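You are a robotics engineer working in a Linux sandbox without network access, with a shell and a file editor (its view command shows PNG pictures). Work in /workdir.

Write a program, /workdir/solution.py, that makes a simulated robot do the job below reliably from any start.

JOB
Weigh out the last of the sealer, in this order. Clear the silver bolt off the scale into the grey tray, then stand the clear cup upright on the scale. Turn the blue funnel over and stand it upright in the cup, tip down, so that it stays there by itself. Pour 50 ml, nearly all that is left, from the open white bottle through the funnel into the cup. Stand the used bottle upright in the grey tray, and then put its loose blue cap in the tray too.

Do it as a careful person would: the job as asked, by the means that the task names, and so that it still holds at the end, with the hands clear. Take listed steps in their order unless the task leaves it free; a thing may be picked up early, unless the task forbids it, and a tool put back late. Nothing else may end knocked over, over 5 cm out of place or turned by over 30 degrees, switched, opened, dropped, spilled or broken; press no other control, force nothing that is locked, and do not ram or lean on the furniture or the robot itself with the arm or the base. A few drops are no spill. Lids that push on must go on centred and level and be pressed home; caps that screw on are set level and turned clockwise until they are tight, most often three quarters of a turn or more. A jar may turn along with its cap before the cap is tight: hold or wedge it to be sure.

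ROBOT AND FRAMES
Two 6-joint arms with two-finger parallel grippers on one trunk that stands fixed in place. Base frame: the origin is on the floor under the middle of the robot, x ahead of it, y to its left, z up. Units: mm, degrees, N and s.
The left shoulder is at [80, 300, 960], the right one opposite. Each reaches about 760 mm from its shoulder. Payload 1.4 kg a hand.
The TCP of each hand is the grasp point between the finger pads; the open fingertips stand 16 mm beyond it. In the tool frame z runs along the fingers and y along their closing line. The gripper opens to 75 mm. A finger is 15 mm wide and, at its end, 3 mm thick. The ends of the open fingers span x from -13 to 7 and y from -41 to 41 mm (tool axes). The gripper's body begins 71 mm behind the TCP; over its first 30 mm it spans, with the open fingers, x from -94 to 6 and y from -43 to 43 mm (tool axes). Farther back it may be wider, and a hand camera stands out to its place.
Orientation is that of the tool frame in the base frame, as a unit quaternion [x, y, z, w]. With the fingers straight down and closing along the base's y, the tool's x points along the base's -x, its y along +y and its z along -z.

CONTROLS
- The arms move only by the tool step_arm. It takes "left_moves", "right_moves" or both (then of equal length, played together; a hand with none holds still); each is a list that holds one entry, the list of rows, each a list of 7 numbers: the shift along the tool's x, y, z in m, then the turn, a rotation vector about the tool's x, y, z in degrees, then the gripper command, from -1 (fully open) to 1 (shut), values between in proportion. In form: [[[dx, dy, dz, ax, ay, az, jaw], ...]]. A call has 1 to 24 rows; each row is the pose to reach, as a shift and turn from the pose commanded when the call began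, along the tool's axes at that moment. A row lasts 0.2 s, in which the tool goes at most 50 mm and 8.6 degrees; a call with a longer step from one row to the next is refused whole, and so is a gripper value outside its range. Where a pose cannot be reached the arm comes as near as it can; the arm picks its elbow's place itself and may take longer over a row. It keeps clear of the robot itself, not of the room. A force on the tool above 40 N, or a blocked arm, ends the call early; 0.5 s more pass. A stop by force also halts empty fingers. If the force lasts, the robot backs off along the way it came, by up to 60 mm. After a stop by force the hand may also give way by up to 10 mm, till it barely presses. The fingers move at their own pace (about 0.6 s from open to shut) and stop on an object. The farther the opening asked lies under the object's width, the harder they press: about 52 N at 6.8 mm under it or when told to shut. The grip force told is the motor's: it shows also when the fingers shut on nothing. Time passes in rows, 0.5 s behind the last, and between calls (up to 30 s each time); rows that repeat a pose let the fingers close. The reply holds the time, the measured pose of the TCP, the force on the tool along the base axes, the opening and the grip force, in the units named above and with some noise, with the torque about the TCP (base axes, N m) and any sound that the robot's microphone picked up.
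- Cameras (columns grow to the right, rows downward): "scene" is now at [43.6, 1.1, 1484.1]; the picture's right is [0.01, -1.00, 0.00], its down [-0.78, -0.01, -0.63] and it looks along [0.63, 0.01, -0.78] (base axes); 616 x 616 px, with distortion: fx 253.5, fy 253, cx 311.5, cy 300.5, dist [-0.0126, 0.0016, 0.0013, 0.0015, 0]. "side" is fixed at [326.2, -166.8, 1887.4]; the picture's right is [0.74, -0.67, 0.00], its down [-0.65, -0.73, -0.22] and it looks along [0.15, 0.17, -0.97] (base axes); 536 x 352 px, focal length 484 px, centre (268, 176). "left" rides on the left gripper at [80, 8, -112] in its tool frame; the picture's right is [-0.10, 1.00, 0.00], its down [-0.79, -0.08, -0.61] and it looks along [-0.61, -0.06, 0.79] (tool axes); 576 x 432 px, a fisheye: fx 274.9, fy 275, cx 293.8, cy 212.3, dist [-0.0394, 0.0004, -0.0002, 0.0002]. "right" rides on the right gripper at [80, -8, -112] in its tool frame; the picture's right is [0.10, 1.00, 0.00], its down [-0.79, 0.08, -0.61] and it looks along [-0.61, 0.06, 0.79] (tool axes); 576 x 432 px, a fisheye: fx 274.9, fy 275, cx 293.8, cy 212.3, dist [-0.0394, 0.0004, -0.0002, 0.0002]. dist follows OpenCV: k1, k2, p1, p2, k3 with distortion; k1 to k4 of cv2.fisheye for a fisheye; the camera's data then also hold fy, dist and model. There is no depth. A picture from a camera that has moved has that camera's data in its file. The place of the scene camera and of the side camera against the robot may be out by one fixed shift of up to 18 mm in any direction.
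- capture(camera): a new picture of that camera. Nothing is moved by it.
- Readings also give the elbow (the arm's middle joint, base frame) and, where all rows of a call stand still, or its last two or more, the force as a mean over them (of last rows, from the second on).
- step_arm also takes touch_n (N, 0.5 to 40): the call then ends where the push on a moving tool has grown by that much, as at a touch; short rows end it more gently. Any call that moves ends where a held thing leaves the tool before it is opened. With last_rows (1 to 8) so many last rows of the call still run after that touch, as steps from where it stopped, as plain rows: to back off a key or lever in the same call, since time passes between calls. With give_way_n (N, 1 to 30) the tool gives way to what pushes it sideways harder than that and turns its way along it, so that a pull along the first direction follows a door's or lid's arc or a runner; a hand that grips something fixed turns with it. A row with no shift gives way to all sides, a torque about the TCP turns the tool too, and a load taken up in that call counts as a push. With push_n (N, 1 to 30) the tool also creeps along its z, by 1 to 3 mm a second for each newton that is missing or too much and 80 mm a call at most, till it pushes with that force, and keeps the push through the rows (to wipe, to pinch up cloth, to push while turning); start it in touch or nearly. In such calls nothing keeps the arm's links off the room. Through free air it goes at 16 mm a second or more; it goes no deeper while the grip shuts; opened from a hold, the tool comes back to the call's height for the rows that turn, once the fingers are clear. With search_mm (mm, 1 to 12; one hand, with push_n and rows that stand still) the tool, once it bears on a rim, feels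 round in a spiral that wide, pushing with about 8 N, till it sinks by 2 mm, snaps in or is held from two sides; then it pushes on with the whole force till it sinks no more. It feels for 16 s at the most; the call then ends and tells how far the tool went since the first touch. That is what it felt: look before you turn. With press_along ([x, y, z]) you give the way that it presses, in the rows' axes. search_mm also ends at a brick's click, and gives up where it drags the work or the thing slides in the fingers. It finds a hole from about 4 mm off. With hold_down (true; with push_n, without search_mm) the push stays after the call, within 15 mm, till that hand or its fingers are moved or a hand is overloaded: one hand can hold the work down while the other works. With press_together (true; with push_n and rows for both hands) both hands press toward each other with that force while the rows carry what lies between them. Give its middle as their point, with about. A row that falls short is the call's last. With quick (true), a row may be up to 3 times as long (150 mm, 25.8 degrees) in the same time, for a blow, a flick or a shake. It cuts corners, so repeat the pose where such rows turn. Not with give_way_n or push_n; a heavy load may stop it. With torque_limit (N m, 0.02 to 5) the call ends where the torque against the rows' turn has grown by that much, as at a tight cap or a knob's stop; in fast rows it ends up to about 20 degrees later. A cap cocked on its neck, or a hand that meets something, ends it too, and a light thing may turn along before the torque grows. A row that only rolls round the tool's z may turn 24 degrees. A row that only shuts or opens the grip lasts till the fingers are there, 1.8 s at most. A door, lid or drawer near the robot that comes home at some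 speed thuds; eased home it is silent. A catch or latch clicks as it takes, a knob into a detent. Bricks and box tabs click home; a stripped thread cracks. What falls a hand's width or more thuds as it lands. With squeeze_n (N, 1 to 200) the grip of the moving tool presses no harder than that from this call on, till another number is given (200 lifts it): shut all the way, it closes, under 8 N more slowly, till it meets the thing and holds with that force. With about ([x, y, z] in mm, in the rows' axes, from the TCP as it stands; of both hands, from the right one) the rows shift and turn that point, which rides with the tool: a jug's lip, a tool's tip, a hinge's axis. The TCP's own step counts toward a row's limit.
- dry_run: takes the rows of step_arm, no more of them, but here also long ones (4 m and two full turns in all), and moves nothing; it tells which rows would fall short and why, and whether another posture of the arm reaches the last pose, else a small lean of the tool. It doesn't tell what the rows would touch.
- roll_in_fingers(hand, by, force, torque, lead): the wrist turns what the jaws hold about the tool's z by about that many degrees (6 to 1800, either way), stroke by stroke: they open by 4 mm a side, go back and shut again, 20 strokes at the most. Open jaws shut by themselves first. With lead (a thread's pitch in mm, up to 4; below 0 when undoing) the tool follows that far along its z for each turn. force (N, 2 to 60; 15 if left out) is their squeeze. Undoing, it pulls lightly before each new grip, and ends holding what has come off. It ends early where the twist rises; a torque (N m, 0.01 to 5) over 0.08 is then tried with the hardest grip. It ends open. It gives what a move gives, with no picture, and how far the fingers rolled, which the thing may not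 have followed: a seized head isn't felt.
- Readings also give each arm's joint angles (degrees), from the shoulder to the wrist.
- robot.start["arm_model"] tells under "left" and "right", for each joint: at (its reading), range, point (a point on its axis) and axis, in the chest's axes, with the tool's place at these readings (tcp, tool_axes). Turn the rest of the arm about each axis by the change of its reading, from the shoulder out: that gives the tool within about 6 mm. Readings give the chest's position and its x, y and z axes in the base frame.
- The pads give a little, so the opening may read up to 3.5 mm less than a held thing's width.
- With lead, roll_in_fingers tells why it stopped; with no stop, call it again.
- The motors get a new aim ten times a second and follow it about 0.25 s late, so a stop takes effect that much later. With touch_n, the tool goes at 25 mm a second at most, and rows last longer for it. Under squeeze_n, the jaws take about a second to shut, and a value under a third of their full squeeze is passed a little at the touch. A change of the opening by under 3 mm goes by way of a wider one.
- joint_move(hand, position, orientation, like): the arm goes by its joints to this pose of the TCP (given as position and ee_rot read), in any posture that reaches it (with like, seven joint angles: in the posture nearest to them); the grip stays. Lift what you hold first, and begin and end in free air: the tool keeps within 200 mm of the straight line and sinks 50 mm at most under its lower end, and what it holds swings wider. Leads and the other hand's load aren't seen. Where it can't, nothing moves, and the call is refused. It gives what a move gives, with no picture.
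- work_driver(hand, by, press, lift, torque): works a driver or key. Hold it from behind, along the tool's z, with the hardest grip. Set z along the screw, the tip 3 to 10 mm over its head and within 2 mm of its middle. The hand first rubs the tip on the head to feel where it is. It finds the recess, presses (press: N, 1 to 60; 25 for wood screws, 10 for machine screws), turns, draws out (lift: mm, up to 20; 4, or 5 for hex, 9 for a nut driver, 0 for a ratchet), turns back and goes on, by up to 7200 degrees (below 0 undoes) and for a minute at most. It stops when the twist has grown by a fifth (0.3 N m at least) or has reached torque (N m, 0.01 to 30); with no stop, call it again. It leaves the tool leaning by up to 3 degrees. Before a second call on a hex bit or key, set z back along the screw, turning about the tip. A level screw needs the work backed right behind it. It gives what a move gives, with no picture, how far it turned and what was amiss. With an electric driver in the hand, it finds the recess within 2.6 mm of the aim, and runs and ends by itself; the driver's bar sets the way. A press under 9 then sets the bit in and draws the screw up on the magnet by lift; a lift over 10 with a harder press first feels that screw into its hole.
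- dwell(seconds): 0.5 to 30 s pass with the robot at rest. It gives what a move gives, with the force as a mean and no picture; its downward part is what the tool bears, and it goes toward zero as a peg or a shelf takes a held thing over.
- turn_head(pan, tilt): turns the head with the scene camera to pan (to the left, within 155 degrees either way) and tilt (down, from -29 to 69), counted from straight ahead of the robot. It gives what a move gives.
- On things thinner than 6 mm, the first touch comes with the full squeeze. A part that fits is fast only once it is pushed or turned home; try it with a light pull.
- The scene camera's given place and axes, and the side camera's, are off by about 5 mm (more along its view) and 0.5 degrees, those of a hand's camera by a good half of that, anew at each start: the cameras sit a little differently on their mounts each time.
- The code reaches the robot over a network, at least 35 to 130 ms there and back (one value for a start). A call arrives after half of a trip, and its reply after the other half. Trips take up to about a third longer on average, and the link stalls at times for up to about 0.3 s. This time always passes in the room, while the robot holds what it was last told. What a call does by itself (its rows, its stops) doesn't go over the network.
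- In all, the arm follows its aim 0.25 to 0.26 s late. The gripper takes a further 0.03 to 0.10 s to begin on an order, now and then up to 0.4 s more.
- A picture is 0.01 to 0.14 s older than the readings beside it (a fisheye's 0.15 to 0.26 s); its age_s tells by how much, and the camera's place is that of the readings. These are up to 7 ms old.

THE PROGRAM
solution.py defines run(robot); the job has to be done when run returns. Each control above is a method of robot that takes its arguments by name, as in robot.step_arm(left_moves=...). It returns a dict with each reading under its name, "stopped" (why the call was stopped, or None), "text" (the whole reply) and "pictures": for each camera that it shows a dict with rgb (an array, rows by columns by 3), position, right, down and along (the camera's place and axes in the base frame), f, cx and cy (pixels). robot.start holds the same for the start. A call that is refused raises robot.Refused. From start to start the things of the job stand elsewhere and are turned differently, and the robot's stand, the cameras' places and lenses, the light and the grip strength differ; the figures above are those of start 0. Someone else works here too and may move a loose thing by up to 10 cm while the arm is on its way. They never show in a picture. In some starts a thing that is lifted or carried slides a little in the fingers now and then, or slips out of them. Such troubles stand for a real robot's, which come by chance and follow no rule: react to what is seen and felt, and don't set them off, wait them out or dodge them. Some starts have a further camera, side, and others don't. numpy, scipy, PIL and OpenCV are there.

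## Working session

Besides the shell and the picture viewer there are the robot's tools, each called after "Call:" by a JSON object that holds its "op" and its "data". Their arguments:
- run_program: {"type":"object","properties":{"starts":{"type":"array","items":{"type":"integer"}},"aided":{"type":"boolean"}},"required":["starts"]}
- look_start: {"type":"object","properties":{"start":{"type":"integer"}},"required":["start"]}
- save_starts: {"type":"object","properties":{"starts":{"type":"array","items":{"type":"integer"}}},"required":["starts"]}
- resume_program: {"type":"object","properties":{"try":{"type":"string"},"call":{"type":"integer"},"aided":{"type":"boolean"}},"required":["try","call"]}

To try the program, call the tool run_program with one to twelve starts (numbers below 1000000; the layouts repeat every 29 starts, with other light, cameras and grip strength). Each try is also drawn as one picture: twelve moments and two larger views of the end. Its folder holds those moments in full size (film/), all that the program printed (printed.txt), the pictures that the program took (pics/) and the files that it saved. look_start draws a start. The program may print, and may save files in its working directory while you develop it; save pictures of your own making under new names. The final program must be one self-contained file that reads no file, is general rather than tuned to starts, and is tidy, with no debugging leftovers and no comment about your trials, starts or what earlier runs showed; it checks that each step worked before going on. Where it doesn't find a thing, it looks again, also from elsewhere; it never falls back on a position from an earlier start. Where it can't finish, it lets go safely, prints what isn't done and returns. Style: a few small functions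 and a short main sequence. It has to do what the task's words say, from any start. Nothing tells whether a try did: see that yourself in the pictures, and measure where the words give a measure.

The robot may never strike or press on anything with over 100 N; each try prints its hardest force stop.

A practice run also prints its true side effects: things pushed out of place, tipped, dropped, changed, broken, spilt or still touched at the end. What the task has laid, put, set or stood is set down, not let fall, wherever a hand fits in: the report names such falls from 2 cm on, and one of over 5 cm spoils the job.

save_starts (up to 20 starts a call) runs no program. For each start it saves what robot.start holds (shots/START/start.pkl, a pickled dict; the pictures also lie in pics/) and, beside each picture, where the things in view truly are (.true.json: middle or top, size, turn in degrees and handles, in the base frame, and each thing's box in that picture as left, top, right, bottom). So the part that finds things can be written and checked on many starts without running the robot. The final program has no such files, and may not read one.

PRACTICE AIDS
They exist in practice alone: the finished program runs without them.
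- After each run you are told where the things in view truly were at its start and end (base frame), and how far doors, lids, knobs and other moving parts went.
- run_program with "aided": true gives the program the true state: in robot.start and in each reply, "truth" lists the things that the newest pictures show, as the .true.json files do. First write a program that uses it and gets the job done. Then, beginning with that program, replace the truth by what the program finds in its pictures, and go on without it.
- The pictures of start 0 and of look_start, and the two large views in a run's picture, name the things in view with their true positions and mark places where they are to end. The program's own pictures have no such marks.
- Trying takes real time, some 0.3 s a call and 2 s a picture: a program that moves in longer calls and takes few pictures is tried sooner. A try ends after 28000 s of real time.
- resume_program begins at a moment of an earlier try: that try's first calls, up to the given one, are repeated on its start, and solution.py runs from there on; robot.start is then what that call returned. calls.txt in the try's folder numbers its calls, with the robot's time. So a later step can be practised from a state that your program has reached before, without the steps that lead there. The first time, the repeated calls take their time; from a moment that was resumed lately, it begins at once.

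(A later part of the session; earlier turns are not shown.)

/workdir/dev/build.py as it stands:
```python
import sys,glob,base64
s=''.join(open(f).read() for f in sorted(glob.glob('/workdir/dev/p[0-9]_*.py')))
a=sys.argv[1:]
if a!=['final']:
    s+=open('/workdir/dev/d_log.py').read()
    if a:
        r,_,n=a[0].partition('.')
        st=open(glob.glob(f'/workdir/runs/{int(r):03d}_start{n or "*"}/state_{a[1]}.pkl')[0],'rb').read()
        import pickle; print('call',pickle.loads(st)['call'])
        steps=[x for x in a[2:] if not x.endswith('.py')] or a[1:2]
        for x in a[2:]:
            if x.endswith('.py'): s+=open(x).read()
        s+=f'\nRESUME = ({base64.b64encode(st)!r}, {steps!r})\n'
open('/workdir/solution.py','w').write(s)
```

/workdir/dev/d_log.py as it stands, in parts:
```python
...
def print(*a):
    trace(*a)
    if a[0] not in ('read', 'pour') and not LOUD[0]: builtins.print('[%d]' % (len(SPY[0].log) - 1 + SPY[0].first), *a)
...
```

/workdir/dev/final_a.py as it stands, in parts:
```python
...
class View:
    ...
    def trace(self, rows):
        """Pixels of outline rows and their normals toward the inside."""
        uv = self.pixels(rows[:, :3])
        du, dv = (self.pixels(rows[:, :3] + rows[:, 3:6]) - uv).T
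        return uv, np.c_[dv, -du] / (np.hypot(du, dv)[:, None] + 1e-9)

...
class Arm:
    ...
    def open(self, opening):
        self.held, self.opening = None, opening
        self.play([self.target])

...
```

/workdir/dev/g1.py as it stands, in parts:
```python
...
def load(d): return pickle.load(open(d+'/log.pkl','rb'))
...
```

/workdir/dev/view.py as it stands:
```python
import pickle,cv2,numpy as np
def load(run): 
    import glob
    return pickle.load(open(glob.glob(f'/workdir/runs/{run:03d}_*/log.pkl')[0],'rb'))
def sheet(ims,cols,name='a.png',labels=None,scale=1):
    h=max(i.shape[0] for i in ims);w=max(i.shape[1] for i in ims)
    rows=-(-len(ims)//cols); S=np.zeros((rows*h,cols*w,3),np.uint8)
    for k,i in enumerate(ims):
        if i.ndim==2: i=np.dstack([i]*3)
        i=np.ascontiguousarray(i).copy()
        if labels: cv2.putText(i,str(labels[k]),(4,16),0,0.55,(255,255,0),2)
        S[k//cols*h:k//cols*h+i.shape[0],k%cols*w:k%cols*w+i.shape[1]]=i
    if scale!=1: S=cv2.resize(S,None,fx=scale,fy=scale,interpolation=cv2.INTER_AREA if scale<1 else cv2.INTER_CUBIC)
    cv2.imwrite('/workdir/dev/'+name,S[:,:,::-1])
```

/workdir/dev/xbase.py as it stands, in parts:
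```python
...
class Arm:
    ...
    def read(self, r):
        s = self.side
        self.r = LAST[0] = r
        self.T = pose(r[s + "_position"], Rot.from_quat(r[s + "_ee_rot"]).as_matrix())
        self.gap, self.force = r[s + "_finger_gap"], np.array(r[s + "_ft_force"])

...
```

Call:
{"op": "run_program", "data": {"starts": [300,301,302,303,304,305,306,307,308,309,310,311]}}

```text
start 300: the program ran to its end; ended at 516 s after 368 calls; force stops 0; side effects: none; picture: runs/019_start300/film.png
truly, at the start (base frame, mm): bolt middle [538.0, 38.0, 827.0], turned -15.0 degrees; scrap tray middle [601.0, -188.0, 822.0], turned -178.0 degrees; mixing cup middle [410.0, 180.0, 835.0], turned -90.0 degrees; kitchen scale pan top [588.0, 50.0, 818.0], turned -90.0 degrees; funnel middle [550.0, 240.0, 862.0], turned -90.0 degrees; laminate sealer bottle middle [449.0, -168.0, 884.0], turned 5.0 degrees; lid middle [410.0, -30.0, 808.0], turned -90.0 degrees; kitchen scale tare button middle [484.0, -5.0, 819.0], slid to -0.0 (shut 0.0, open 2.0); kitchen scale middle [570.0, 50.0, 809.0], turned -90.0 degrees; burr stand middle [650.0, 480.0, 815.0], turned -90.0 degrees; toggle clamp lever middle [729.0, -297.0, 917.0], turned to -0.0 degrees (shut 0.0, open 62.0); spindle tool middle [790.0, 141.0, 867.0], turned 0.0 degrees
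truly, at the end (base frame, mm): bolt middle [581.0, -214.0, 813.0], turned 7.0 degrees; scrap tray middle [601.0, -188.0, 822.0], turned -178.0 degrees; mixing cup middle [578.0, 41.0, 853.0], turned -109.0 degrees; kitchen scale pan top [588.0, 50.0, 818.0], turned -90.0 degrees; funnel middle [576.0, 56.0, 884.0], turned 119.0 degrees; laminate sealer bottle middle [656.0, -214.0, 888.0], turned -7.0 degrees; lid middle [547.0, -176.0, 812.0], turned -130.0 degrees; thick router burr middle [650.0, 465.0, 833.0], turned -90.0 degrees; toggle clamp lever middle [729.0, -297.0, 917.0], turned to -0.0 degrees (shut 0.0, open 62.0); slim router burr middle [650.0, 495.0, 833.0], turned -90.0 degrees; burr stand middle [650.0, 480.0, 815.0], turned -90.0 degrees; kitchen scale tare button middle [484.0, -5.0, 819.0], slid to -0.0 (shut 0.0, open 2.0); medium router burr middle [650.0, 525.0, 833.0], turned -90.0 degrees; kitchen scale middle [570.0, 50.0, 809.0], turned -90.0 degrees
truly, parts that move: kitchen scale tare button slides from 0 (shut) to 2 (open) mm: -0 at the start, -0 to -0 on the way, -0 at the end; toggle clamp lever turns from 0 (shut) to 62 (open) degrees: -0 at the start, -0 to -0 on the way, -0 at the end; toggle clamp arm turns from -1 (shut) to 100 (open) degrees: 0 at the start, 0 to 0 on the way, 0 at the end
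The scale has gained 51 g of sealer.

start 301: the program ran to its end; ended at 520 s after 372 calls; force stops 0; side effects: none; picture: runs/019_start301/film.png
truly, at the start (base frame, mm): bolt middle [523.0, -54.0, 827.0], turned -36.0 degrees; scrap tray middle [628.0, -330.0, 822.0], turned 96.0 degrees; mixing cup middle [410.0, 130.0, 835.0], turned -90.0 degrees; kitchen scale pan top [588.0, 0.0, 818.0], turned -90.0 degrees; funnel middle [550.0, 190.0, 862.0], turned -90.0 degrees; laminate sealer bottle middle [455.0, -174.0, 884.0], turned -92.0 degrees; lid middle [410.0, -80.0, 808.0], turned -90.0 degrees; kitchen scale tare button middle [484.0, -55.0, 819.0], slid to -0.0 (shut 0.0, open 2.0); burr stand middle [650.0, 430.0, 815.0], turned -90.0 degrees; slim router burr middle [650.0, 445.0, 833.0], turned -90.0 degrees; medium router burr middle [650.0, 475.0, 833.0], turned -90.0 degrees; toggle clamp lever middle [729.0, -347.0, 917.0], turned to -0.0 degrees (shut 0.0, open 62.0); kitchen scale middle [570.0, 0.0, 809.0], turned -90.0 degrees; spindle tool middle [790.0, 91.0, 867.0], turned 0.0 degrees
truly, at the end (base frame, mm): bolt middle [611.0, -335.0, 813.0], turned -4.0 degrees; scrap tray middle [628.0, -330.0, 822.0], turned 96.0 degrees; mixing cup middle [583.0, -5.0, 853.0], turned -95.0 degrees; kitchen scale pan top [588.0, 0.0, 818.0], turned -90.0 degrees; funnel middle [582.0, 10.0, 884.0], turned 113.0 degrees; laminate sealer bottle middle [611.0, -389.0, 888.0], turned -119.0 degrees; lid middle [597.0, -285.0, 812.0], turned -105.0 degrees; thick router burr middle [650.0, 415.0, 833.0], turned -90.0 degrees; kitchen scale tare button middle [484.0, -55.0, 819.0], slid to -0.0 (shut 0.0, open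 2.0); slim router burr middle [650.0, 445.0, 833.0], turned -90.0 degrees; burr stand middle [650.0, 430.0, 815.0], turned -90.0 degrees; toggle clamp lever middle [729.0, -347.0, 917.0], turned to -0.0 degrees (shut 0.0, open 62.0); medium router burr middle [650.0, 475.0, 833.0], turned -90.0 degrees
truly, parts that move: kitchen scale tare button slides from 0 (shut) to 2 (open) mm: -0 at the start, -0 to -0 on the way, -0 at the end; toggle clamp lever turns from 0 (shut) to 62 (open) degrees: -0 at the start, -0 to -0 on the way, -0 at the end; toggle clamp arm turns from -1 (shut) to 100 (open) degrees: 0 at the start, 0 to 0 on the way, 0 at the end
The scale has gained 50 g of sealer.

start 302: the program ran to its end; ended at 492 s after 343 calls; force stops 0; side effects: none; picture: runs/019_start302/film.png
truly, at the start (base frame, mm): bolt middle [567.0, 18.0, 827.0], turned 157.0 degrees; scrap tray middle [652.0, -230.0, 822.0], turned -95.0 degrees; mixing cup middle [460.0, 180.0, 835.0], turned -90.0 degrees; kitchen scale pan top [638.0, 50.0, 818.0], turned -90.0 degrees; funnel middle [600.0, 240.0, 862.0], turned -90.0 degrees; laminate sealer bottle middle [466.0, -177.0, 884.0], turned -22.0 degrees; lid middle [460.0, -30.0, 808.0], turned -90.0 degrees; kitchen scale tare button middle [534.0, -5.0, 819.0], slid to -0.0 (shut 0.0, open 2.0); kitchen scale middle [620.0, 50.0, 809.0], turned -90.0 degrees; thick router burr middle [700.0, 465.0, 833.0], turned -90.0 degrees; burr stand middle [700.0, 480.0, 815.0], turned -90.0 degrees; slim router burr middle [700.0, 495.0, 833.0], turned -90.0 degrees; medium router burr middle [700.0, 525.0, 833.0], turned -90.0 degrees; toggle clamp lever middle [779.0, -297.0, 917.0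], turned to -0.0 degrees (shut 0.0, open 62.0)
truly, at the end (base frame, mm): bolt middle [622.0, -228.0, 813.0], turned -174.0 degrees; scrap tray middle [652.0, -229.0, 822.0], turned -95.0 degrees; mixing cup middle [608.0, 33.0, 853.0], turned -105.0 degrees; kitchen scale pan top [638.0, 50.0, 818.0], turned -90.0 degrees; funnel middle [604.0, 46.0, 884.0], turned 120.0 degrees; laminate sealer bottle middle [630.0, -177.0, 888.0], turned -33.0 degrees; lid middle [645.0, -271.0, 812.0], turned -126.0 degrees
truly, parts that move: kitchen scale tare button slides from 0 (shut) to 2 (open) mm: -0 at the start, -0 to -0 on the way, -0 at the end; toggle clamp lever turns from 0 (shut) to 62 (open) degrees: -0 at the start, -0 to -0 on the way, -0 at the end; toggle clamp arm turns from -1 (shut) to 100 (open) degrees: 0 at the start, 0 to 0 on the way, 0 at the end
The scale has gained 50 g of sealer.

start 303: the program ran to its end; ended at 490 s after 334 calls; force stops 0; side effects: none; picture: runs/019_start303/film.png
truly, at the start (base frame, mm): bolt middle [583.0, 60.0, 827.0], turned -50.0 degrees; scrap tray middle [591.0, -228.0, 822.0], turned 93.0 degrees; mixing cup middle [410.0, 230.0, 835.0], turned -90.0 degrees; kitchen scale pan top [588.0, 100.0, 818.0], turned -90.0 degrees; funnel middle [550.0, 290.0, 862.0], turned -90.0 degrees; laminate sealer bottle middle [367.0, -123.0, 884.0], turned 74.0 degrees; lid middle [410.0, 20.0, 808.0], turned -90.0 degrees; kitchen scale tare button middle [484.0, 45.0, 819.0], slid to -0.0 (shut 0.0, open 2.0); toggle clamp lever middle [729.0, -247.0, 917.0], turned to -0.0 degrees (shut 0.0, open 62.0); kitchen scale middle [570.0, 100.0, 809.0], turned -90.0 degrees; burr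 stand middle [650.0, 530.0, 815.0], turned -90.0 degrees; medium router burr middle [650.0, 575.0, 833.0], turned -90.0 degrees; carbon offcut middle [815.0, -429.0, 911.0], turned -90.0 degrees
truly, at the end (base frame, mm): bolt middle [563.0, -207.0, 813.0], turned -74.0 degrees; scrap tray middle [591.0, -229.0, 822.0], turned 93.0 degrees; mixing cup middle [573.0, 82.0, 853.0], turned -98.0 degrees; kitchen scale pan top [588.0, 100.0, 818.0], turned -90.0 degrees; funnel middle [569.0, 94.0, 884.0], turned 135.0 degrees; laminate sealer bottle middle [612.0, -175.0, 888.0], turned 28.0 degrees; lid middle [593.0, -268.0, 812.0], turned -143.0 degrees; kitchen scale tare button middle [484.0, 45.0, 819.0], slid to -0.0 (shut 0.0, open 2.0); kitchen scale middle [570.0, 100.0, 809.0], turned -90.0 degrees; toggle clamp lever middle [729.0, -247.0, 917.0], turned to -0.0 degrees (shut 0.0, open 62.0); thick router burr middle [650.0, 515.0, 833.0], turned -90.0 degrees
truly, parts that move: kitchen scale tare button slides from 0 (shut) to 2 (open) mm: -0 at the start, -0 to -0 on the way, -0 at the end; toggle clamp lever turns from 0 (shut) to 62 (open) degrees: -0 at the start, -0 to -0 on the way, -0 at the end; toggle clamp arm turns from -1 (shut) to 100 (open) degrees: 0 at the start, 0 to 0 on the way, 0 at the end
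The scale has gained 50 g of sealer.

start 304: the program ran to its end; ended at 601 s after 407 calls; force stops 0; side effects: none; picture: runs/019_start304/film.png
truly, at the start (base frame, mm): bolt middle [485.0, 100.0, 827.0], turned -166.0 degrees; scrap tray middle [576.0, -101.0, 822.0], turned 90.0 degrees; mixing cup middle [360.0, 230.0, 835.0], turned -90.0 degrees; kitchen scale pan top [538.0, 100.0, 818.0], turned -90.0 degrees; funnel middle [500.0, 290.0, 862.0], turned -90.0 degrees; laminate sealer bottle middle [345.0, -91.0, 884.0], turned 134.0 degrees; lid middle [360.0, 20.0, 808.0], turned -90.0 degrees; kitchen scale middle [520.0, 100.0, 809.0], turned -90.0 degrees; kitchen scale tare button middle [434.0, 45.0, 819.0], slid to -0.0 (shut 0.0, open 2.0); toggle clamp lever middle [679.0, -247.0, 917.0], turned to -0.0 degrees (shut 0.0, open 62.0); thick router burr middle [600.0, 515.0, 833.0], turned -90.0 degrees; burr stand middle [600.0, 530.0, 815.0], turned -90.0 degrees; slim router burr middle [600.0, 545.0, 833.0], turned -90.0 degrees; medium router burr middle [600.0, 575.0, 833.0], turned -90.0 degrees; spindle tool middle [740.0, 191.0, 867.0], turned 0.0 degrees; carbon offcut middle [765.0, -429.0, 911.0], turned -90.0 degrees
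truly, at the end (base frame, mm): bolt middle [589.0, -94.0, 813.0], turned -160.0 degrees; scrap tray middle [576.0, -95.0, 822.0], turned 89.0 degrees; mixing cup middle [533.0, 91.0, 853.0], turned -106.0 degrees; kitchen scale pan top [538.0, 100.0, 818.0], turned -90.0 degrees; funnel middle [525.0, 100.0, 884.0], turned 147.0 degrees; laminate sealer bottle middle [601.0, -150.0, 888.0], turned 88.0 degrees; lid middle [549.0, -56.0, 812.0], turned -124.0 degrees; toggle clamp lever middle [679.0, -247.0, 917.0], turned to -0.0 degrees (shut 0.0, open 62.0); kitchen scale middle [520.0, 100.0, 809.0], turned -90.0 degrees; kitchen scale tare button middle [434.0, 45.0, 819.0], slid to -0.0 (shut 0.0, open 2.0); burr stand middle [600.0, 530.0, 815.0], turned -90.0 degrees
truly, parts that move: kitchen scale tare button slides from 0 (shut) to 2 (open) mm: -0 at the start, -0 to -0 on the way, -0 at the end; toggle clamp lever turns from 0 (shut) to 62 (open) degrees: -0 at the start, -0 to -0 on the way, -0 at the end; toggle clamp arm turns from -1 (shut) to 100 (open) degrees: 0 at the start, 0 to 0 on the way, 0 at the end
Trouble: the right arm stopped: stopped in row 5 (right hand): the held thing left the tool; the commanded pose is now the measured one
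The scale has gained 52 g of sealer.

start 305: the program ran to its end; ended at 610 s after 411 calls; force stops 1, the hardest at 40 N; side effects: none; picture: runs/019_start305/film.png
truly, at the start (base frame, mm): bolt middle [516.0, 18.0, 827.0], turned 46.0 degrees; scrap tray middle [576.0, -317.0, 822.0], turned -69.0 degrees; mixing cup middle [360.0, 180.0, 835.0], turned -90.0 degrees; kitchen scale pan top [538.0, 50.0, 818.0], turned -90.0 degrees; funnel middle [500.0, 240.0, 862.0], turned -90.0 degrees; laminate sealer bottle middle [426.0, -253.0, 884.0], turned 3.0 degrees; lid middle [360.0, -30.0, 808.0], turned -90.0 degrees; thick router burr middle [600.0, 465.0, 833.0], turned -90.0 degrees; burr stand middle [600.0, 480.0, 815.0], turned -90.0 degrees; slim router burr middle [600.0, 495.0, 833.0], turned -90.0 degrees; kitchen scale middle [520.0, 50.0, 809.0], turned -90.0 degrees; medium router burr middle [600.0, 525.0, 833.0], turned -90.0 degrees; kitchen scale tare button middle [434.0, -5.0, 819.0], slid to -0.0 (shut 0.0, open 2.0); spindle tool middle [740.0, 141.0, 867.0], turned 0.0 degrees; toggle clamp lever middle [679.0, -297.0, 917.0], turned to -0.0 degrees (shut 0.0, open 62.0)
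truly, at the end (base frame, mm): bolt middle [557.0, -320.0, 813.0], turned 11.0 degrees; scrap tray middle [574.0, -313.0, 822.0], turned -70.0 degrees; mixing cup middle [540.0, 46.0, 853.0], turned -96.0 degrees; kitchen scale pan top [538.0, 50.0, 818.0], turned -90.0 degrees; funnel middle [535.0, 59.0, 884.0], turned 125.0 degrees; laminate sealer bottle middle [570.0, -374.0, 888.0], turned -44.0 degrees; lid middle [515.0, -280.0, 812.0], turned -115.0 degrees; toggle clamp lever middle [679.0, -297.0, 917.0], turned to -0.0 degrees (shut 0.0, open 62.0); thick router burr middle [600.0, 465.0, 833.0], turned -90.0 degrees; slim router burr middle [600.0, 495.0, 833.0], turned -90.0 degrees; burr stand middle [600.0, 480.0, 815.0], turned -90.0 degrees; medium router burr middle [600.0, 525.0, 833.0], turned -90.0 degrees; kitchen scale middle [520.0, 50.0, 809.0], turned -90.0 degrees; kitchen scale tare button middle [434.0, -5.0, 819.0], slid to -0.0 (shut 0.0, open 2.0)
truly, parts that move: kitchen scale tare button slides from 0 (shut) to 2 (open) mm: -0 at the start, -0 to -0 on the way, -0 at the end; toggle clamp lever turns from 0 (shut) to 62 (open) degrees: -0 at the start, -0 to -0 on the way, -0 at the end; toggle clamp arm turns from -1 (shut) to 100 (open) degrees: 0 at the start, 0 to 0 on the way, 0 at the end
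The scale has gained 52 g of sealer.
Trouble: the right arm stopped: stopped in row 1 (right hand): the force on the tool passed its limit at 40 N (the readings are from after the stop); the commanded pose is now the measured one

start 306: the program ran to its end; ended at 567 s after 382 calls; force stops 0; side effects: none; picture: runs/019_start306/film.png
truly, at the start (base frame, mm): bolt middle [537.0, 142.0, 827.0], turned 155.0 degrees; scrap tray middle [556.0, -255.0, 822.0], turned -93.0 degrees; mixing cup middle [410.0, 230.0, 835.0], turned -90.0 degrees; kitchen scale pan top [588.0, 100.0, 818.0], turned -90.0 degrees; funnel middle [550.0, 290.0, 862.0], turned -90.0 degrees; laminate sealer bottle middle [439.0, -78.0, 884.0], turned -43.0 degrees; lid middle [410.0, 20.0, 808.0], turned -90.0 degrees; kitchen scale tare button middle [484.0, 45.0, 819.0], slid to -0.0 (shut 0.0, open 2.0); toggle clamp lever middle [729.0, -247.0, 917.0], turned to -0.0 degrees (shut 0.0, open 62.0); kitchen scale middle [570.0, 100.0, 809.0], turned -90.0 degrees; thick router burr middle [650.0, 515.0, 833.0], turned -90.0 degrees; burr stand middle [650.0, 530.0, 815.0], turned -90.0 degrees; slim router burr middle [650.0, 545.0, 833.0], turned -90.0 degrees; medium router burr middle [650.0, 575.0, 833.0], turned -90.0 degrees
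truly, at the end (base frame, mm): bolt middle [569.0, -256.0, 813.0], turned -176.0 degrees; scrap tray middle [556.0, -254.0, 822.0], turned -93.0 degrees; mixing cup middle [572.0, 85.0, 853.0], turned -102.0 degrees; kitchen scale pan top [588.0, 100.0, 818.0], turned -90.0 degrees; funnel middle [564.0, 95.0, 884.0], turned 136.0 degrees; laminate sealer bottle middle [582.0, -309.0, 888.0], turned -74.0 degrees; lid middle [541.0, -215.0, 812.0], turned -122.0 degrees; kitchen scale tare button middle [484.0, 45.0, 819.0], slid to -0.0 (shut 0.0, open 2.0); kitchen scale middle [570.0, 100.0, 809.0], turned -90.0 degrees; toggle clamp lever middle [729.0, -247.0, 917.0], turned to -0.0 degrees (shut 0.0, open 62.0)
truly, parts that move: kitchen scale tare button slides from 0 (shut) to 2 (open) mm: -0 at the start, -0 to -0 on the way, -0 at the end; toggle clamp lever turns from 0 (shut) to 62 (open) degrees: -0 at the start, -0 to -0 on the way, -0 at the end; toggle clamp arm turns from -1 (shut) to 100 (open) degrees: 0 at the start, 0 to 0 on the way, 0 at the end
The scale has gained 51 g of sealer.

start 307: the program ran to its end; ended at 486 s after 355 calls; force stops 0; side effects: none; picture: runs/019_start307/film.png
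truly, at the start (base frame, mm): bolt middle [622.0, 33.0, 827.0], turned -142.0 degrees; scrap tray middle [679.0, -234.0, 822.0], turned -95.0 degrees; mixing cup middle [460.0, 130.0, 835.0], turned -90.0 degrees; kitchen scale pan top [638.0, 0.0, 818.0], turned -90.0 degrees; funnel middle [600.0, 190.0, 862.0], turned -90.0 degrees; laminate sealer bottle middle [458.0, -267.0, 884.0], turned 31.0 degrees; lid middle [460.0, -80.0, 808.0], turned -90.0 degrees; thick router burr middle [700.0, 415.0, 833.0], turned -90.0 degrees; burr stand middle [700.0, 430.0, 815.0], turned -90.0 degrees; slim router burr middle [700.0, 445.0, 833.0], turned -90.0 degrees; kitchen scale tare button middle [534.0, -55.0, 819.0], slid to -0.0 (shut 0.0, open 2.0); medium router burr middle [700.0, 475.0, 833.0], turned -90.0 degrees; kitchen scale middle [620.0, 0.0, 809.0], turned -90.0 degrees
truly, at the end (base frame, mm): bolt middle [706.0, -250.0, 813.0], turned 168.0 degrees; scrap tray middle [677.0, -234.0, 822.0], turned -95.0 degrees; mixing cup middle [619.0, -14.0, 853.0], turned -96.0 degrees; kitchen scale pan top [638.0, 0.0, 818.0], turned -90.0 degrees; funnel middle [622.0, 1.0, 884.0], turned 96.0 degrees; laminate sealer bottle middle [710.0, -175.0, 888.0], turned 22.0 degrees; lid middle [656.0, -276.0, 812.0], turned -116.0 degrees; kitchen scale tare button middle [534.0, -55.0, 819.0], slid to -0.0 (shut 0.0, open 2.0); thick router burr middle [700.0, 415.0, 833.0], turned -90.0 degrees
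truly, parts that move: kitchen scale tare button slides from 0 (shut) to 2 (open) mm: -0 at the start, -0 to -0 on the way, -0 at the end; toggle clamp lever turns from 0 (shut) to 62 (open) degrees: -0 at the start, -0 to -0 on the way, -0 at the end; toggle clamp arm turns from -1 (shut) to 100 (open) degrees: 0 at the start, 0 to 0 on the way, 0 at the end
The scale has gained 52 g of sealer.

start 308: the program ran to its end; ended at 537 s after 350 calls; force stops 0; side effects: none; picture: runs/019_start308/film.png
truly, at the start (base frame, mm): bolt middle [632.0, 130.0, 827.0], turned -42.0 degrees; scrap tray middle [619.0, -220.0, 822.0], turned 157.0 degrees; mixing cup middle [460.0, 230.0, 835.0], turned -90.0 degrees; kitchen scale pan top [638.0, 100.0, 818.0], turned -90.0 degrees; funnel middle [600.0, 290.0, 862.0], turned -90.0 degrees; laminate sealer bottle middle [430.0, -198.0, 884.0], turned -73.0 degrees; lid middle [460.0, 20.0, 808.0], turned -90.0 degrees; kitchen scale tare button middle [534.0, 45.0, 819.0], slid to -0.0 (shut 0.0, open 2.0); kitchen scale middle [620.0, 100.0, 809.0], turned -90.0 degrees; thick router burr middle [700.0, 515.0, 833.0], turned -90.0 degrees; burr stand middle [700.0, 530.0, 815.0], turned -90.0 degrees; toggle clamp lever middle [779.0, -247.0, 917.0], turned to -0.0 degrees (shut 0.0, open 62.0); slim router burr middle [700.0, 545.0, 833.0], turned -90.0 degrees; medium router burr middle [700.0, 575.0, 833.0], turned -90.0 degrees
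truly, at the end (base frame, mm): bolt middle [568.0, -242.0, 810.0], turned -53.0 degrees; scrap tray middle [619.0, -220.0, 822.0], turned 157.0 degrees; mixing cup middle [614.0, 80.0, 853.0], turned -101.0 degrees; kitchen scale pan top [638.0, 100.0, 818.0], turned -90.0 degrees; funnel middle [610.0, 93.0, 884.0], turned 120.0 degrees; laminate sealer bottle middle [660.0, -266.0, 888.0], turned -100.0 degrees; lid middle [589.0, -197.0, 812.0], turned -88.0 degrees; kitchen scale tare button middle [534.0, 45.0, 819.0], slid to -0.0 (shut 0.0, open 2.0)
truly, parts that move: kitchen scale tare button slides from 0 (shut) to 2 (open) mm: -0 at the start, -0 to -0 on the way, -0 at the end; toggle clamp lever turns from 0 (shut) to 62 (open) degrees: -0 at the start, -0 to -0 on the way, -0 at the end; toggle clamp arm turns from -1 (shut) to 100 (open) degrees: 0 at the start, 0 to 0 on the way, 0 at the end
Trouble: the bolt slipped out of the left hand
The scale has gained 50 g of sealer.

start 309: the program ran to its end; ended at 569 s after 383 calls; force stops 0; side effects: none; picture: runs/019_start309/film.png
truly, at the start (base frame, mm): bolt middle [640.0, 114.0, 827.0], turned 35.0 degrees; scrap tray middle [602.0, -156.0, 822.0], turned -172.0 degrees; mixing cup middle [410.0, 180.0, 835.0], turned -90.0 degrees; kitchen scale pan top [588.0, 50.0, 818.0], turned -90.0 degrees; funnel middle [550.0, 240.0, 862.0], turned -90.0 degrees; laminate sealer bottle middle [397.0, -137.0, 884.0], turned 103.0 degrees; lid middle [410.0, -30.0, 808.0], turned -90.0 degrees; kitchen scale middle [570.0, 50.0, 809.0], turned -90.0 degrees; kitchen scale tare button middle [484.0, -5.0, 819.0], slid to -0.0 (shut 0.0, open 2.0); burr stand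 middle [650.0, 480.0, 815.0], turned -90.0 degrees; toggle clamp lever middle [729.0, -297.0, 917.0], turned to -0.0 degrees (shut 0.0, open 62.0); medium router burr middle [650.0, 525.0, 833.0], turned -90.0 degrees; spindle tool middle [790.0, 141.0, 867.0], turned 0.0 degrees
truly, at the end (base frame, mm): bolt middle [635.0, -172.0, 812.0], turned -4.0 degrees; scrap tray middle [597.0, -156.0, 822.0], turned -172.0 degrees; mixing cup middle [577.0, 40.0, 853.0], turned -98.0 degrees; kitchen scale pan top [588.0, 50.0, 818.0], turned -90.0 degrees; funnel middle [571.0, 53.0, 884.0], turned 121.0 degrees; laminate sealer bottle middle [646.0, -126.0, 888.0], turned 93.0 degrees; lid middle [546.0, -179.0, 812.0], turned -114.0 degrees; toggle clamp lever middle [729.0, -297.0, 917.0], turned to -0.0 degrees (shut 0.0, open 62.0); burr stand middle [650.0, 480.0, 815.0], turned -90.0 degrees
truly, parts that move: kitchen scale tare button slides from 0 (shut) to 2 (open) mm: -0 at the start, -0 to -0 on the way, -0 at the end; toggle clamp lever turns from 0 (shut) to 62 (open) degrees: -0 at the start, -0 to -0 on the way, -0 at the end; toggle clamp arm turns from -1 (shut) to 100 (open) degrees: 0 at the start, 0 to 0 on the way, 0 at the end
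The scale has gained 51 g of sealer.

start 310: the program ran to its end; ended at 558 s after 388 calls; force stops 0; side effects: none; picture: runs/019_start310/film.png
truly, at the start (base frame, mm): bolt middle [471.0, 66.0, 827.0], turned -147.0 degrees; scrap tray middle [555.0, -275.0, 822.0], turned 63.0 degrees; mixing cup middle [360.0, 130.0, 835.0], turned -90.0 degrees; kitchen scale pan top [538.0, 0.0, 818.0], turned -90.0 degrees; funnel middle [500.0, 190.0, 862.0], turned -90.0 degrees; laminate sealer bottle middle [329.0, -190.0, 884.0], turned 3.0 degrees; lid middle [360.0, -80.0, 808.0], turned -90.0 degrees; thick router burr middle [600.0, 415.0, 833.0], turned -90.0 degrees; burr stand middle [600.0, 430.0, 815.0], turned -90.0 degrees; slim router burr middle [600.0, 445.0, 833.0], turned -90.0 degrees; kitchen scale tare button middle [434.0, -55.0, 819.0], slid to -0.0 (shut 0.0, open 2.0); toggle clamp lever middle [679.0, -347.0, 917.0], turned to -0.0 degrees (shut 0.0, open 62.0); kitchen scale middle [520.0, 0.0, 809.0], turned -90.0 degrees; spindle tool middle [740.0, 91.0, 867.0], turned 0.0 degrees; black router burr middle [740.0, -69.0, 850.0], turned 0.0 degrees; toggle clamp arm middle [818.0, -347.0, 916.0], turned to 0.0 degrees (shut -1.0, open 100.0)
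truly, at the end (base frame, mm): bolt middle [588.0, -293.0, 813.0], turned 172.0 degrees; scrap tray middle [570.0, -288.0, 822.0], turned 68.0 degrees; mixing cup middle [541.0, -2.0, 853.0], turned -93.0 degrees; kitchen scale pan top [538.0, 0.0, 818.0], turned -90.0 degrees; funnel middle [540.0, 13.0, 884.0], turned 109.0 degrees; laminate sealer bottle middle [585.0, -354.0, 888.0], turned -73.0 degrees; lid middle [570.0, -223.0, 812.0], turned -177.0 degrees; thick router burr middle [600.0, 415.0, 833.0], turned -90.0 degrees; toggle clamp lever middle [679.0, -347.0, 917.0], turned to 0.0 degrees (shut 0.0, open 62.0); slim router burr middle [600.0, 445.0, 833.0], turned -90.0 degrees; burr stand middle [600.0, 430.0, 815.0], turned -90.0 degrees; medium router burr middle [600.0, 475.0, 833.0], turned -90.0 degrees; kitchen scale tare button middle [434.0, -55.0, 819.0], slid to -0.0 (shut 0.0, open 2.0)
truly, parts that move: kitchen scale tare button slides from 0 (shut) to 2 (open) mm: -0 at the start, -0 to -0 on the way, -0 at the end; toggle clamp lever turns from 0 (shut) to 62 (open) degrees: -0 at the start, -0 to -0 on the way, 0 at the end; toggle clamp arm turns from -1 (shut) to 100 (open) degrees: 0 at the start, 0 to 0 on the way, 0 at the end
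The scale has gained 51 g of sealer.
Trouble: no room or no reach to put the cap down

start 311: the program ran to its end; ended at 533 s after 388 calls; force stops 0; side effects: none; picture: runs/019_start311/film.png
truly, at the start (base frame, mm): bolt middle [667.0, 96.0, 827.0], turned 72.0 degrees; scrap tray middle [621.0, -249.0, 822.0], turned 101.0 degrees; mixing cup middle [410.0, 230.0, 835.0], turned -90.0 degrees; kitchen scale pan top [588.0, 100.0, 818.0], turned -90.0 degrees; funnel middle [550.0, 290.0, 862.0], turned -90.0 degrees; laminate sealer bottle middle [398.0, -171.0, 884.0], turned -4.0 degrees; lid middle [410.0, 20.0, 808.0], turned -90.0 degrees; kitchen scale tare button middle [484.0, 45.0, 819.0], slid to -0.0 (shut 0.0, open 2.0); toggle clamp lever middle [729.0, -247.0, 917.0], turned to -0.0 degrees (shut 0.0, open 62.0); kitchen scale middle [570.0, 100.0, 809.0], turned -90.0 degrees; thick router burr middle [650.0, 515.0, 833.0], turned -90.0 degrees; burr stand middle [650.0, 530.0, 815.0], turned -90.0 degrees; slim router burr middle [650.0, 545.0, 833.0], turned -90.0 degrees; medium router burr middle [650.0, 575.0, 833.0], turned -90.0 degrees; carbon offcut middle [815.0, -429.0, 911.0], turned -90.0 degrees
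truly, at the end (base frame, mm): bolt middle [611.0, -251.0, 813.0], turned 17.0 degrees; scrap tray middle [620.0, -249.0, 822.0], turned 101.0 degrees; mixing cup middle [569.0, 82.0, 853.0], turned -102.0 degrees; kitchen scale pan top [588.0, 100.0, 818.0], turned -90.0 degrees; funnel middle [564.0, 95.0, 884.0], turned 131.0 degrees; laminate sealer bottle middle [585.0, -204.0, 888.0], turned -44.0 degrees; lid middle [616.0, -301.0, 812.0], turned -132.0 degrees; kitchen scale tare button middle [484.0, 45.0, 819.0], slid to -0.0 (shut 0.0, open 2.0); kitchen scale middle [570.0, 100.0, 809.0], turned -90.0 degrees; toggle clamp lever middle [729.0, -247.0, 917.0], turned to -0.0 degrees (shut 0.0, open 62.0); thick router burr middle [650.0, 515.0, 833.0], turned -90.0 degrees
truly, parts that move: kitchen scale tare button slides from 0 (shut) to 2 (open) mm: -0 at the start, -0 to -0 on the way, -0 at the end; toggle clamp lever turns from 0 (shut) to 62 (open) degrees: -0 at the start, -0 to -0 on the way, -0 at the end; toggle clamp arm turns from -1 (shut) to 100 (open) degrees: 0 at the start, 0 to 0 on the way, 0 at the end
The scale has gained 52 g of sealer.
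```

View /workdir/runs/019_start310/film.png

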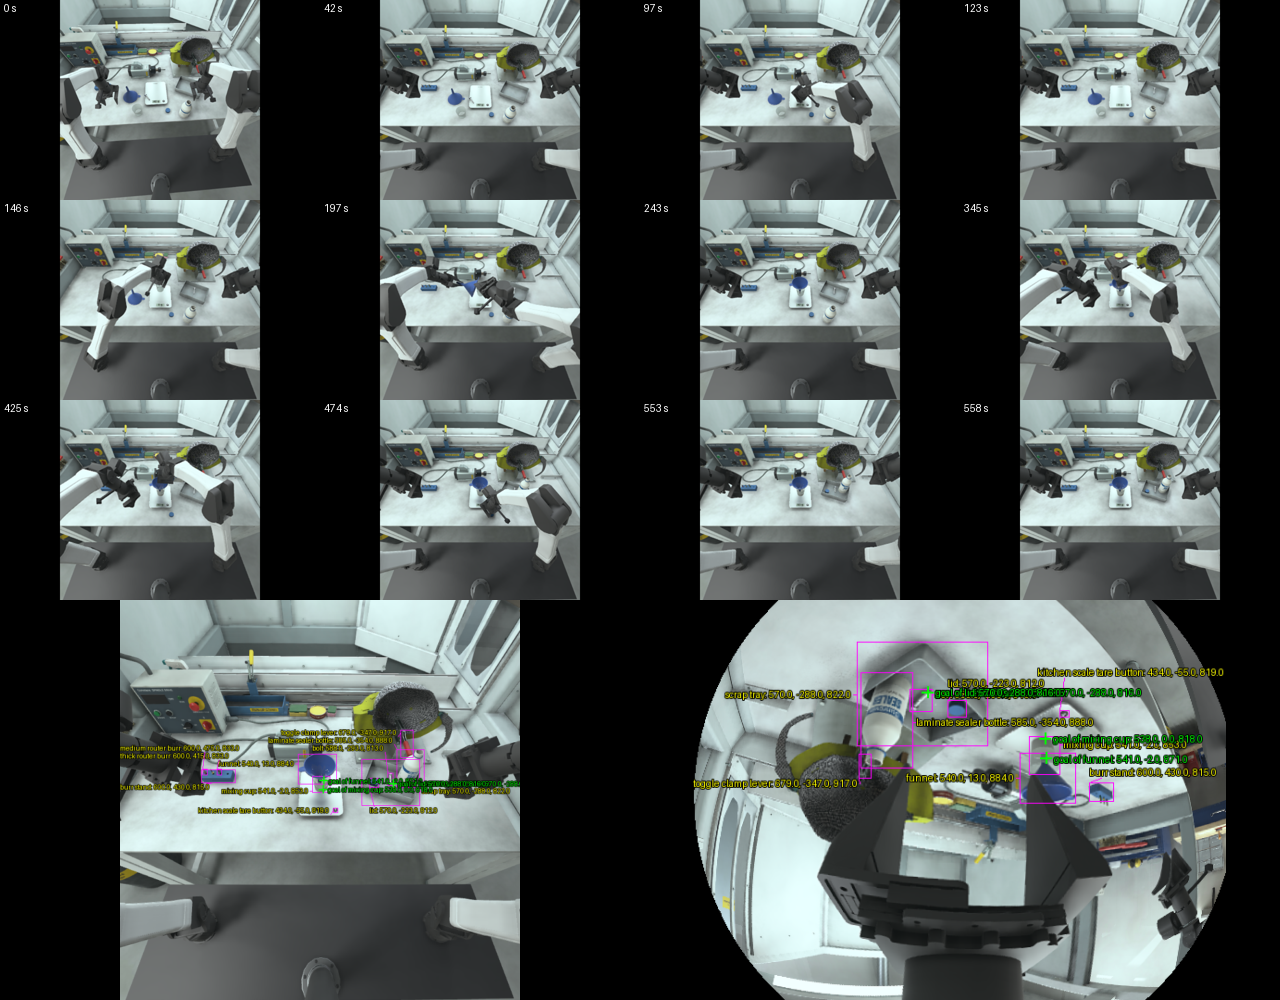

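```bash
cd /workdir/runs; ls 019_start305 019_start305/film; ls 019_start305/pics | wc -l; ls 019_start305/pics | tail -70 | tr '\n' ' '; tail -90 019_start305/calls.txt | cut -c1-200
```

```text
019_start305:
calls.txt
film
film.png
pics
printed.txt
solution.py

019_start305/film:
00_0s.png
01_64s.png
02_90s.png
03_118s.png
04_160s.png
05_211s.png
06_259s.png
07_359s.png
08_473s.png
09_566s.png
10_591s.png
11_610s.png
250
328_left.json 328_left.png 331_left.json 331_left.png 334_left.json 334_left.png 336_right.json 336_right.png 339_left.json 339_left.png 343_left.json 343_left.png 346_left.json 346_left.png 348_right.json 348_right.png 351_left.json 351_left.png 354_left.json 354_left.png 357_left.json 357_left.png 360_left.json 360_left.png 364_scene.json 364_scene.png 366_left.json 366_left.png 368_right.json 368_right.png 372_right.json 372_right.png 384_right.json 384_right.png 387_scene.json 387_scene.png 390_right.json 390_right.png 393_right.json 393_right.png 396_right.json 396_right.png 397_scene.json 397_scene.png 405_left.json 405_left.png 408_right.json 408_right.png 413_scene.json 413_scene.png 416_right.json 416_right.png 417_scene.json 417_scene.png 420_right.json 420_right.png 423_right.json 423_right.png 424_scene.json 424_scene.png 435_right.json 435_right.png 436_scene.json 436_scene.png 444_right.json 444_right.png 445_scene.json 445_scene.png 448_scene.json 448_scene.png 322 465.1 s capture
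323 467.2 s dwell
324 468.4 s dwell
325 468.6 s capture
326 471.7 s step_arm
327 472.5 s step_arm
328 472.7 s capture
329 473.9 s dwell
330 474.1 s capture
331 475.6 s dwell
332 475.8 s capture
333 487.8 s step_arm
334 488.7 s step_arm
335 489.8 s dwell
336 490.0 s capture
337 491.7 s step_arm
338 493.6 s step_arm
339 494.4 s step_arm
340 495.3 s step_arm
341 496.1 s step_arm
342 497.8 s step_arm
343 499.2 s step_arm
344 501.0 s step_arm
345 502.7 s step_arm
346 503.9 s dwell
347 504.2 s capture
348 508.0 s step_arm
349 508.8 s step_arm
350 509.0 s capture
351 524.4 s step_arm
352 525.6 s dwell
353 525.7 s capture
354 528.3 s step_arm
355 529.5 s dwell
356 529.6 s capture
357 531.6 s step_arm
358 532.7 s dwell
359 532.9 s capture
360 533.3 s capture
361 535.1 s step_arm
362 536.0 s step_arm
363 536.9 s step_arm
364 537.8 s step_arm
365 538.6 s step_arm
366 539.5 s step_arm
367 540.7 s dwell
368 540.8 s capture
369 541.7 s step_arm
370 542.9 s dwell
371 543.0 s capture
372 544.1 s step_arm
373 547.4 s step_arm
374 550.7 s step_arm
375 551.6 s step_arm
376 551.7 s capture
377 564.7 s step_arm
378 565.8 s dwell
379 566.0 s capture
380 566.3 s capture
381 569.3 s step_arm
382 570.5 s dwell
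383 570.6 s capture
384 572.7 s step_arm
385 573.9 s dwell
386 574.0 s capture
387 574.3 s capture
388 576.1 s step_arm
389 577.0 s step_arm
390 577.8 s step_arm
391 578.7 s step_arm
392 579.5 s step_arm
393 582.0 s step_arm
394 583.1 s dwell
395 584.8 s step_arm
396 589.8 s step_arm
397 590.9 s dwell
398 591.1 s capture
399 591.5 s capture
400 595.4 s step_arm
401 597.3 s step_arm
402 598.9 s step_arm
403 600.3 s step_arm
404 602.2 s step_arm
405 603.9 s step_arm
406 605.0 s dwell
407 605.1 s capture
408 605.5 s capture
409 608.6 s step_arm
410 609.9 s step_arm
411 610.1 s capture
```

```bash
cd /workdir/dev && cat > pf.py <<'E'
# python3 pf.py 19.305 390 393 ...   pictures from pics/
import sys,glob,cv2
from view import sheet
r,_,st=sys.argv[1].partition('.')
d=glob.glob(f'/workdir/runs/{int(r):03d}_start{st}')[0]
A=sys.argv[2:]
ims=[]
for a in A:
    im=cv2.imread(glob.glob(f'{d}/pics/{int(a):03d}_*.png')[0])[:,:,::-1]
    if im.shape[0]==616: im=cv2.resize(im[180:396,164:452+0],None,fx=2,fy=2,interpolation=cv2.INTER_CUBIC)
    ims.append(im)
sheet(ims,min(3,len(A)),labels=A,scale=.85 if len(A)>2 else 1.2)
E
python3 pf.py 19.305 387 390 393 396 405 408 416 423 435
```

```text
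(no output)
```

View /workdir/dev/a.png

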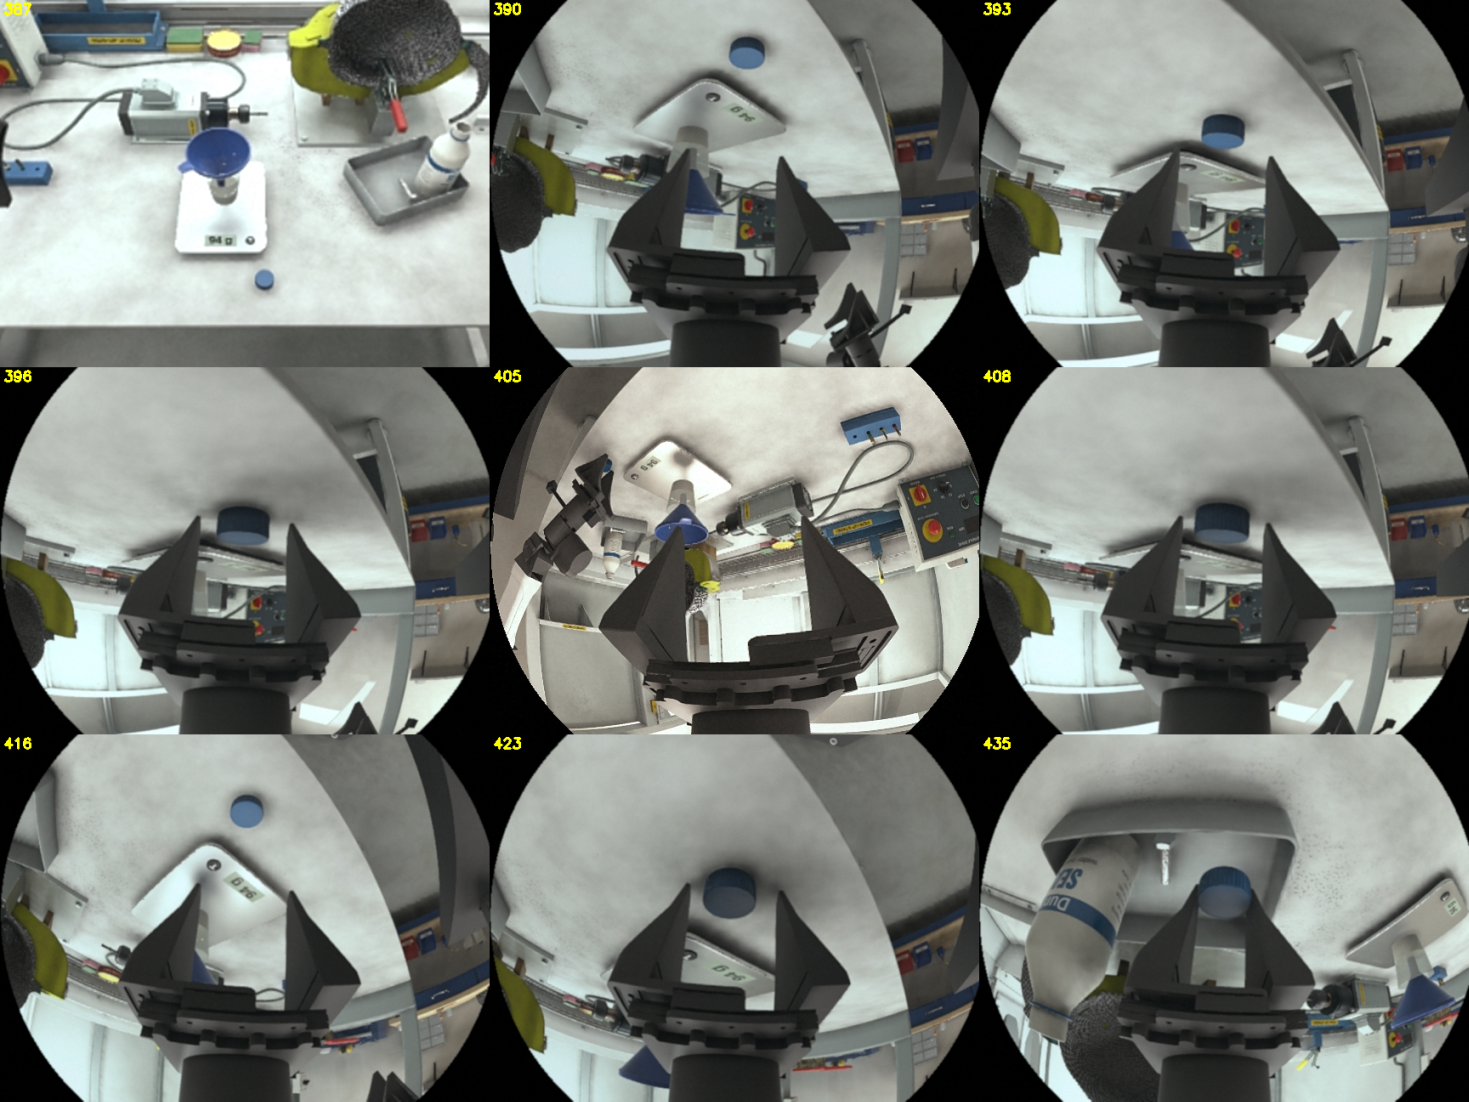

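```bash
cd /workdir/dev && cat > ff.py <<'E'
import sys,glob,pickle,re,numpy as np
np.set_printoptions(precision=0,suppress=True,linewidth=200)
for r in sys.argv[1:]:
  for d in sorted(glob.glob(f'/workdir/runs/{int(r):03d}_start*')):
    L=pickle.load(open(d+'/log.pkl','rb')); T=open(d+'/trace.txt').read()
    steps=[(int(m[1]),m[2]) for m in re.finditer(r'\[(\d+)\] == (\w+)',T)]
    out=[]
    for n,(nm,k,rep) in enumerate(L):
        if nm!='step_arm': continue
        s='left' if 'left_moves' in k else 'right'; f=np.array(rep[s+'_ft_force'])
        if np.linalg.norm(f)>17: out.append('%s[%d]%s%s%s'%(([x for c,x in steps if c<n] or ['wake'])[-1],n,s[0],'*' if 'squeeze_n' in k else len(k[s+'_moves'][0]),f))
    print(d[-12:],' '.join(out))
E
timeout 500 python3 ff.py 16 18 | cut -c1-700
```

```text
016_start125 
016_start137 
016_start138 
016_start139 
016_start141 
016_start143 
016_start144 
016_start146 
016_start147 
016_start154 
016_start158 
016_start163 pour[317]r10[13. 11.  1.]
/018_start11 
018_start137 
018_start144 
018_start171 
018_start191 
018_start200 
018_start210 
018_start212 pour[206]r17[-12. -12.  -5.]
018_start214 stand_cup[57]l12[-14.   9.  -3.]
018_start217 
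018_start218 
/018_start29 
```

```bash
cd /workdir/dev && python3 build.py
```

```text
(no output)
```

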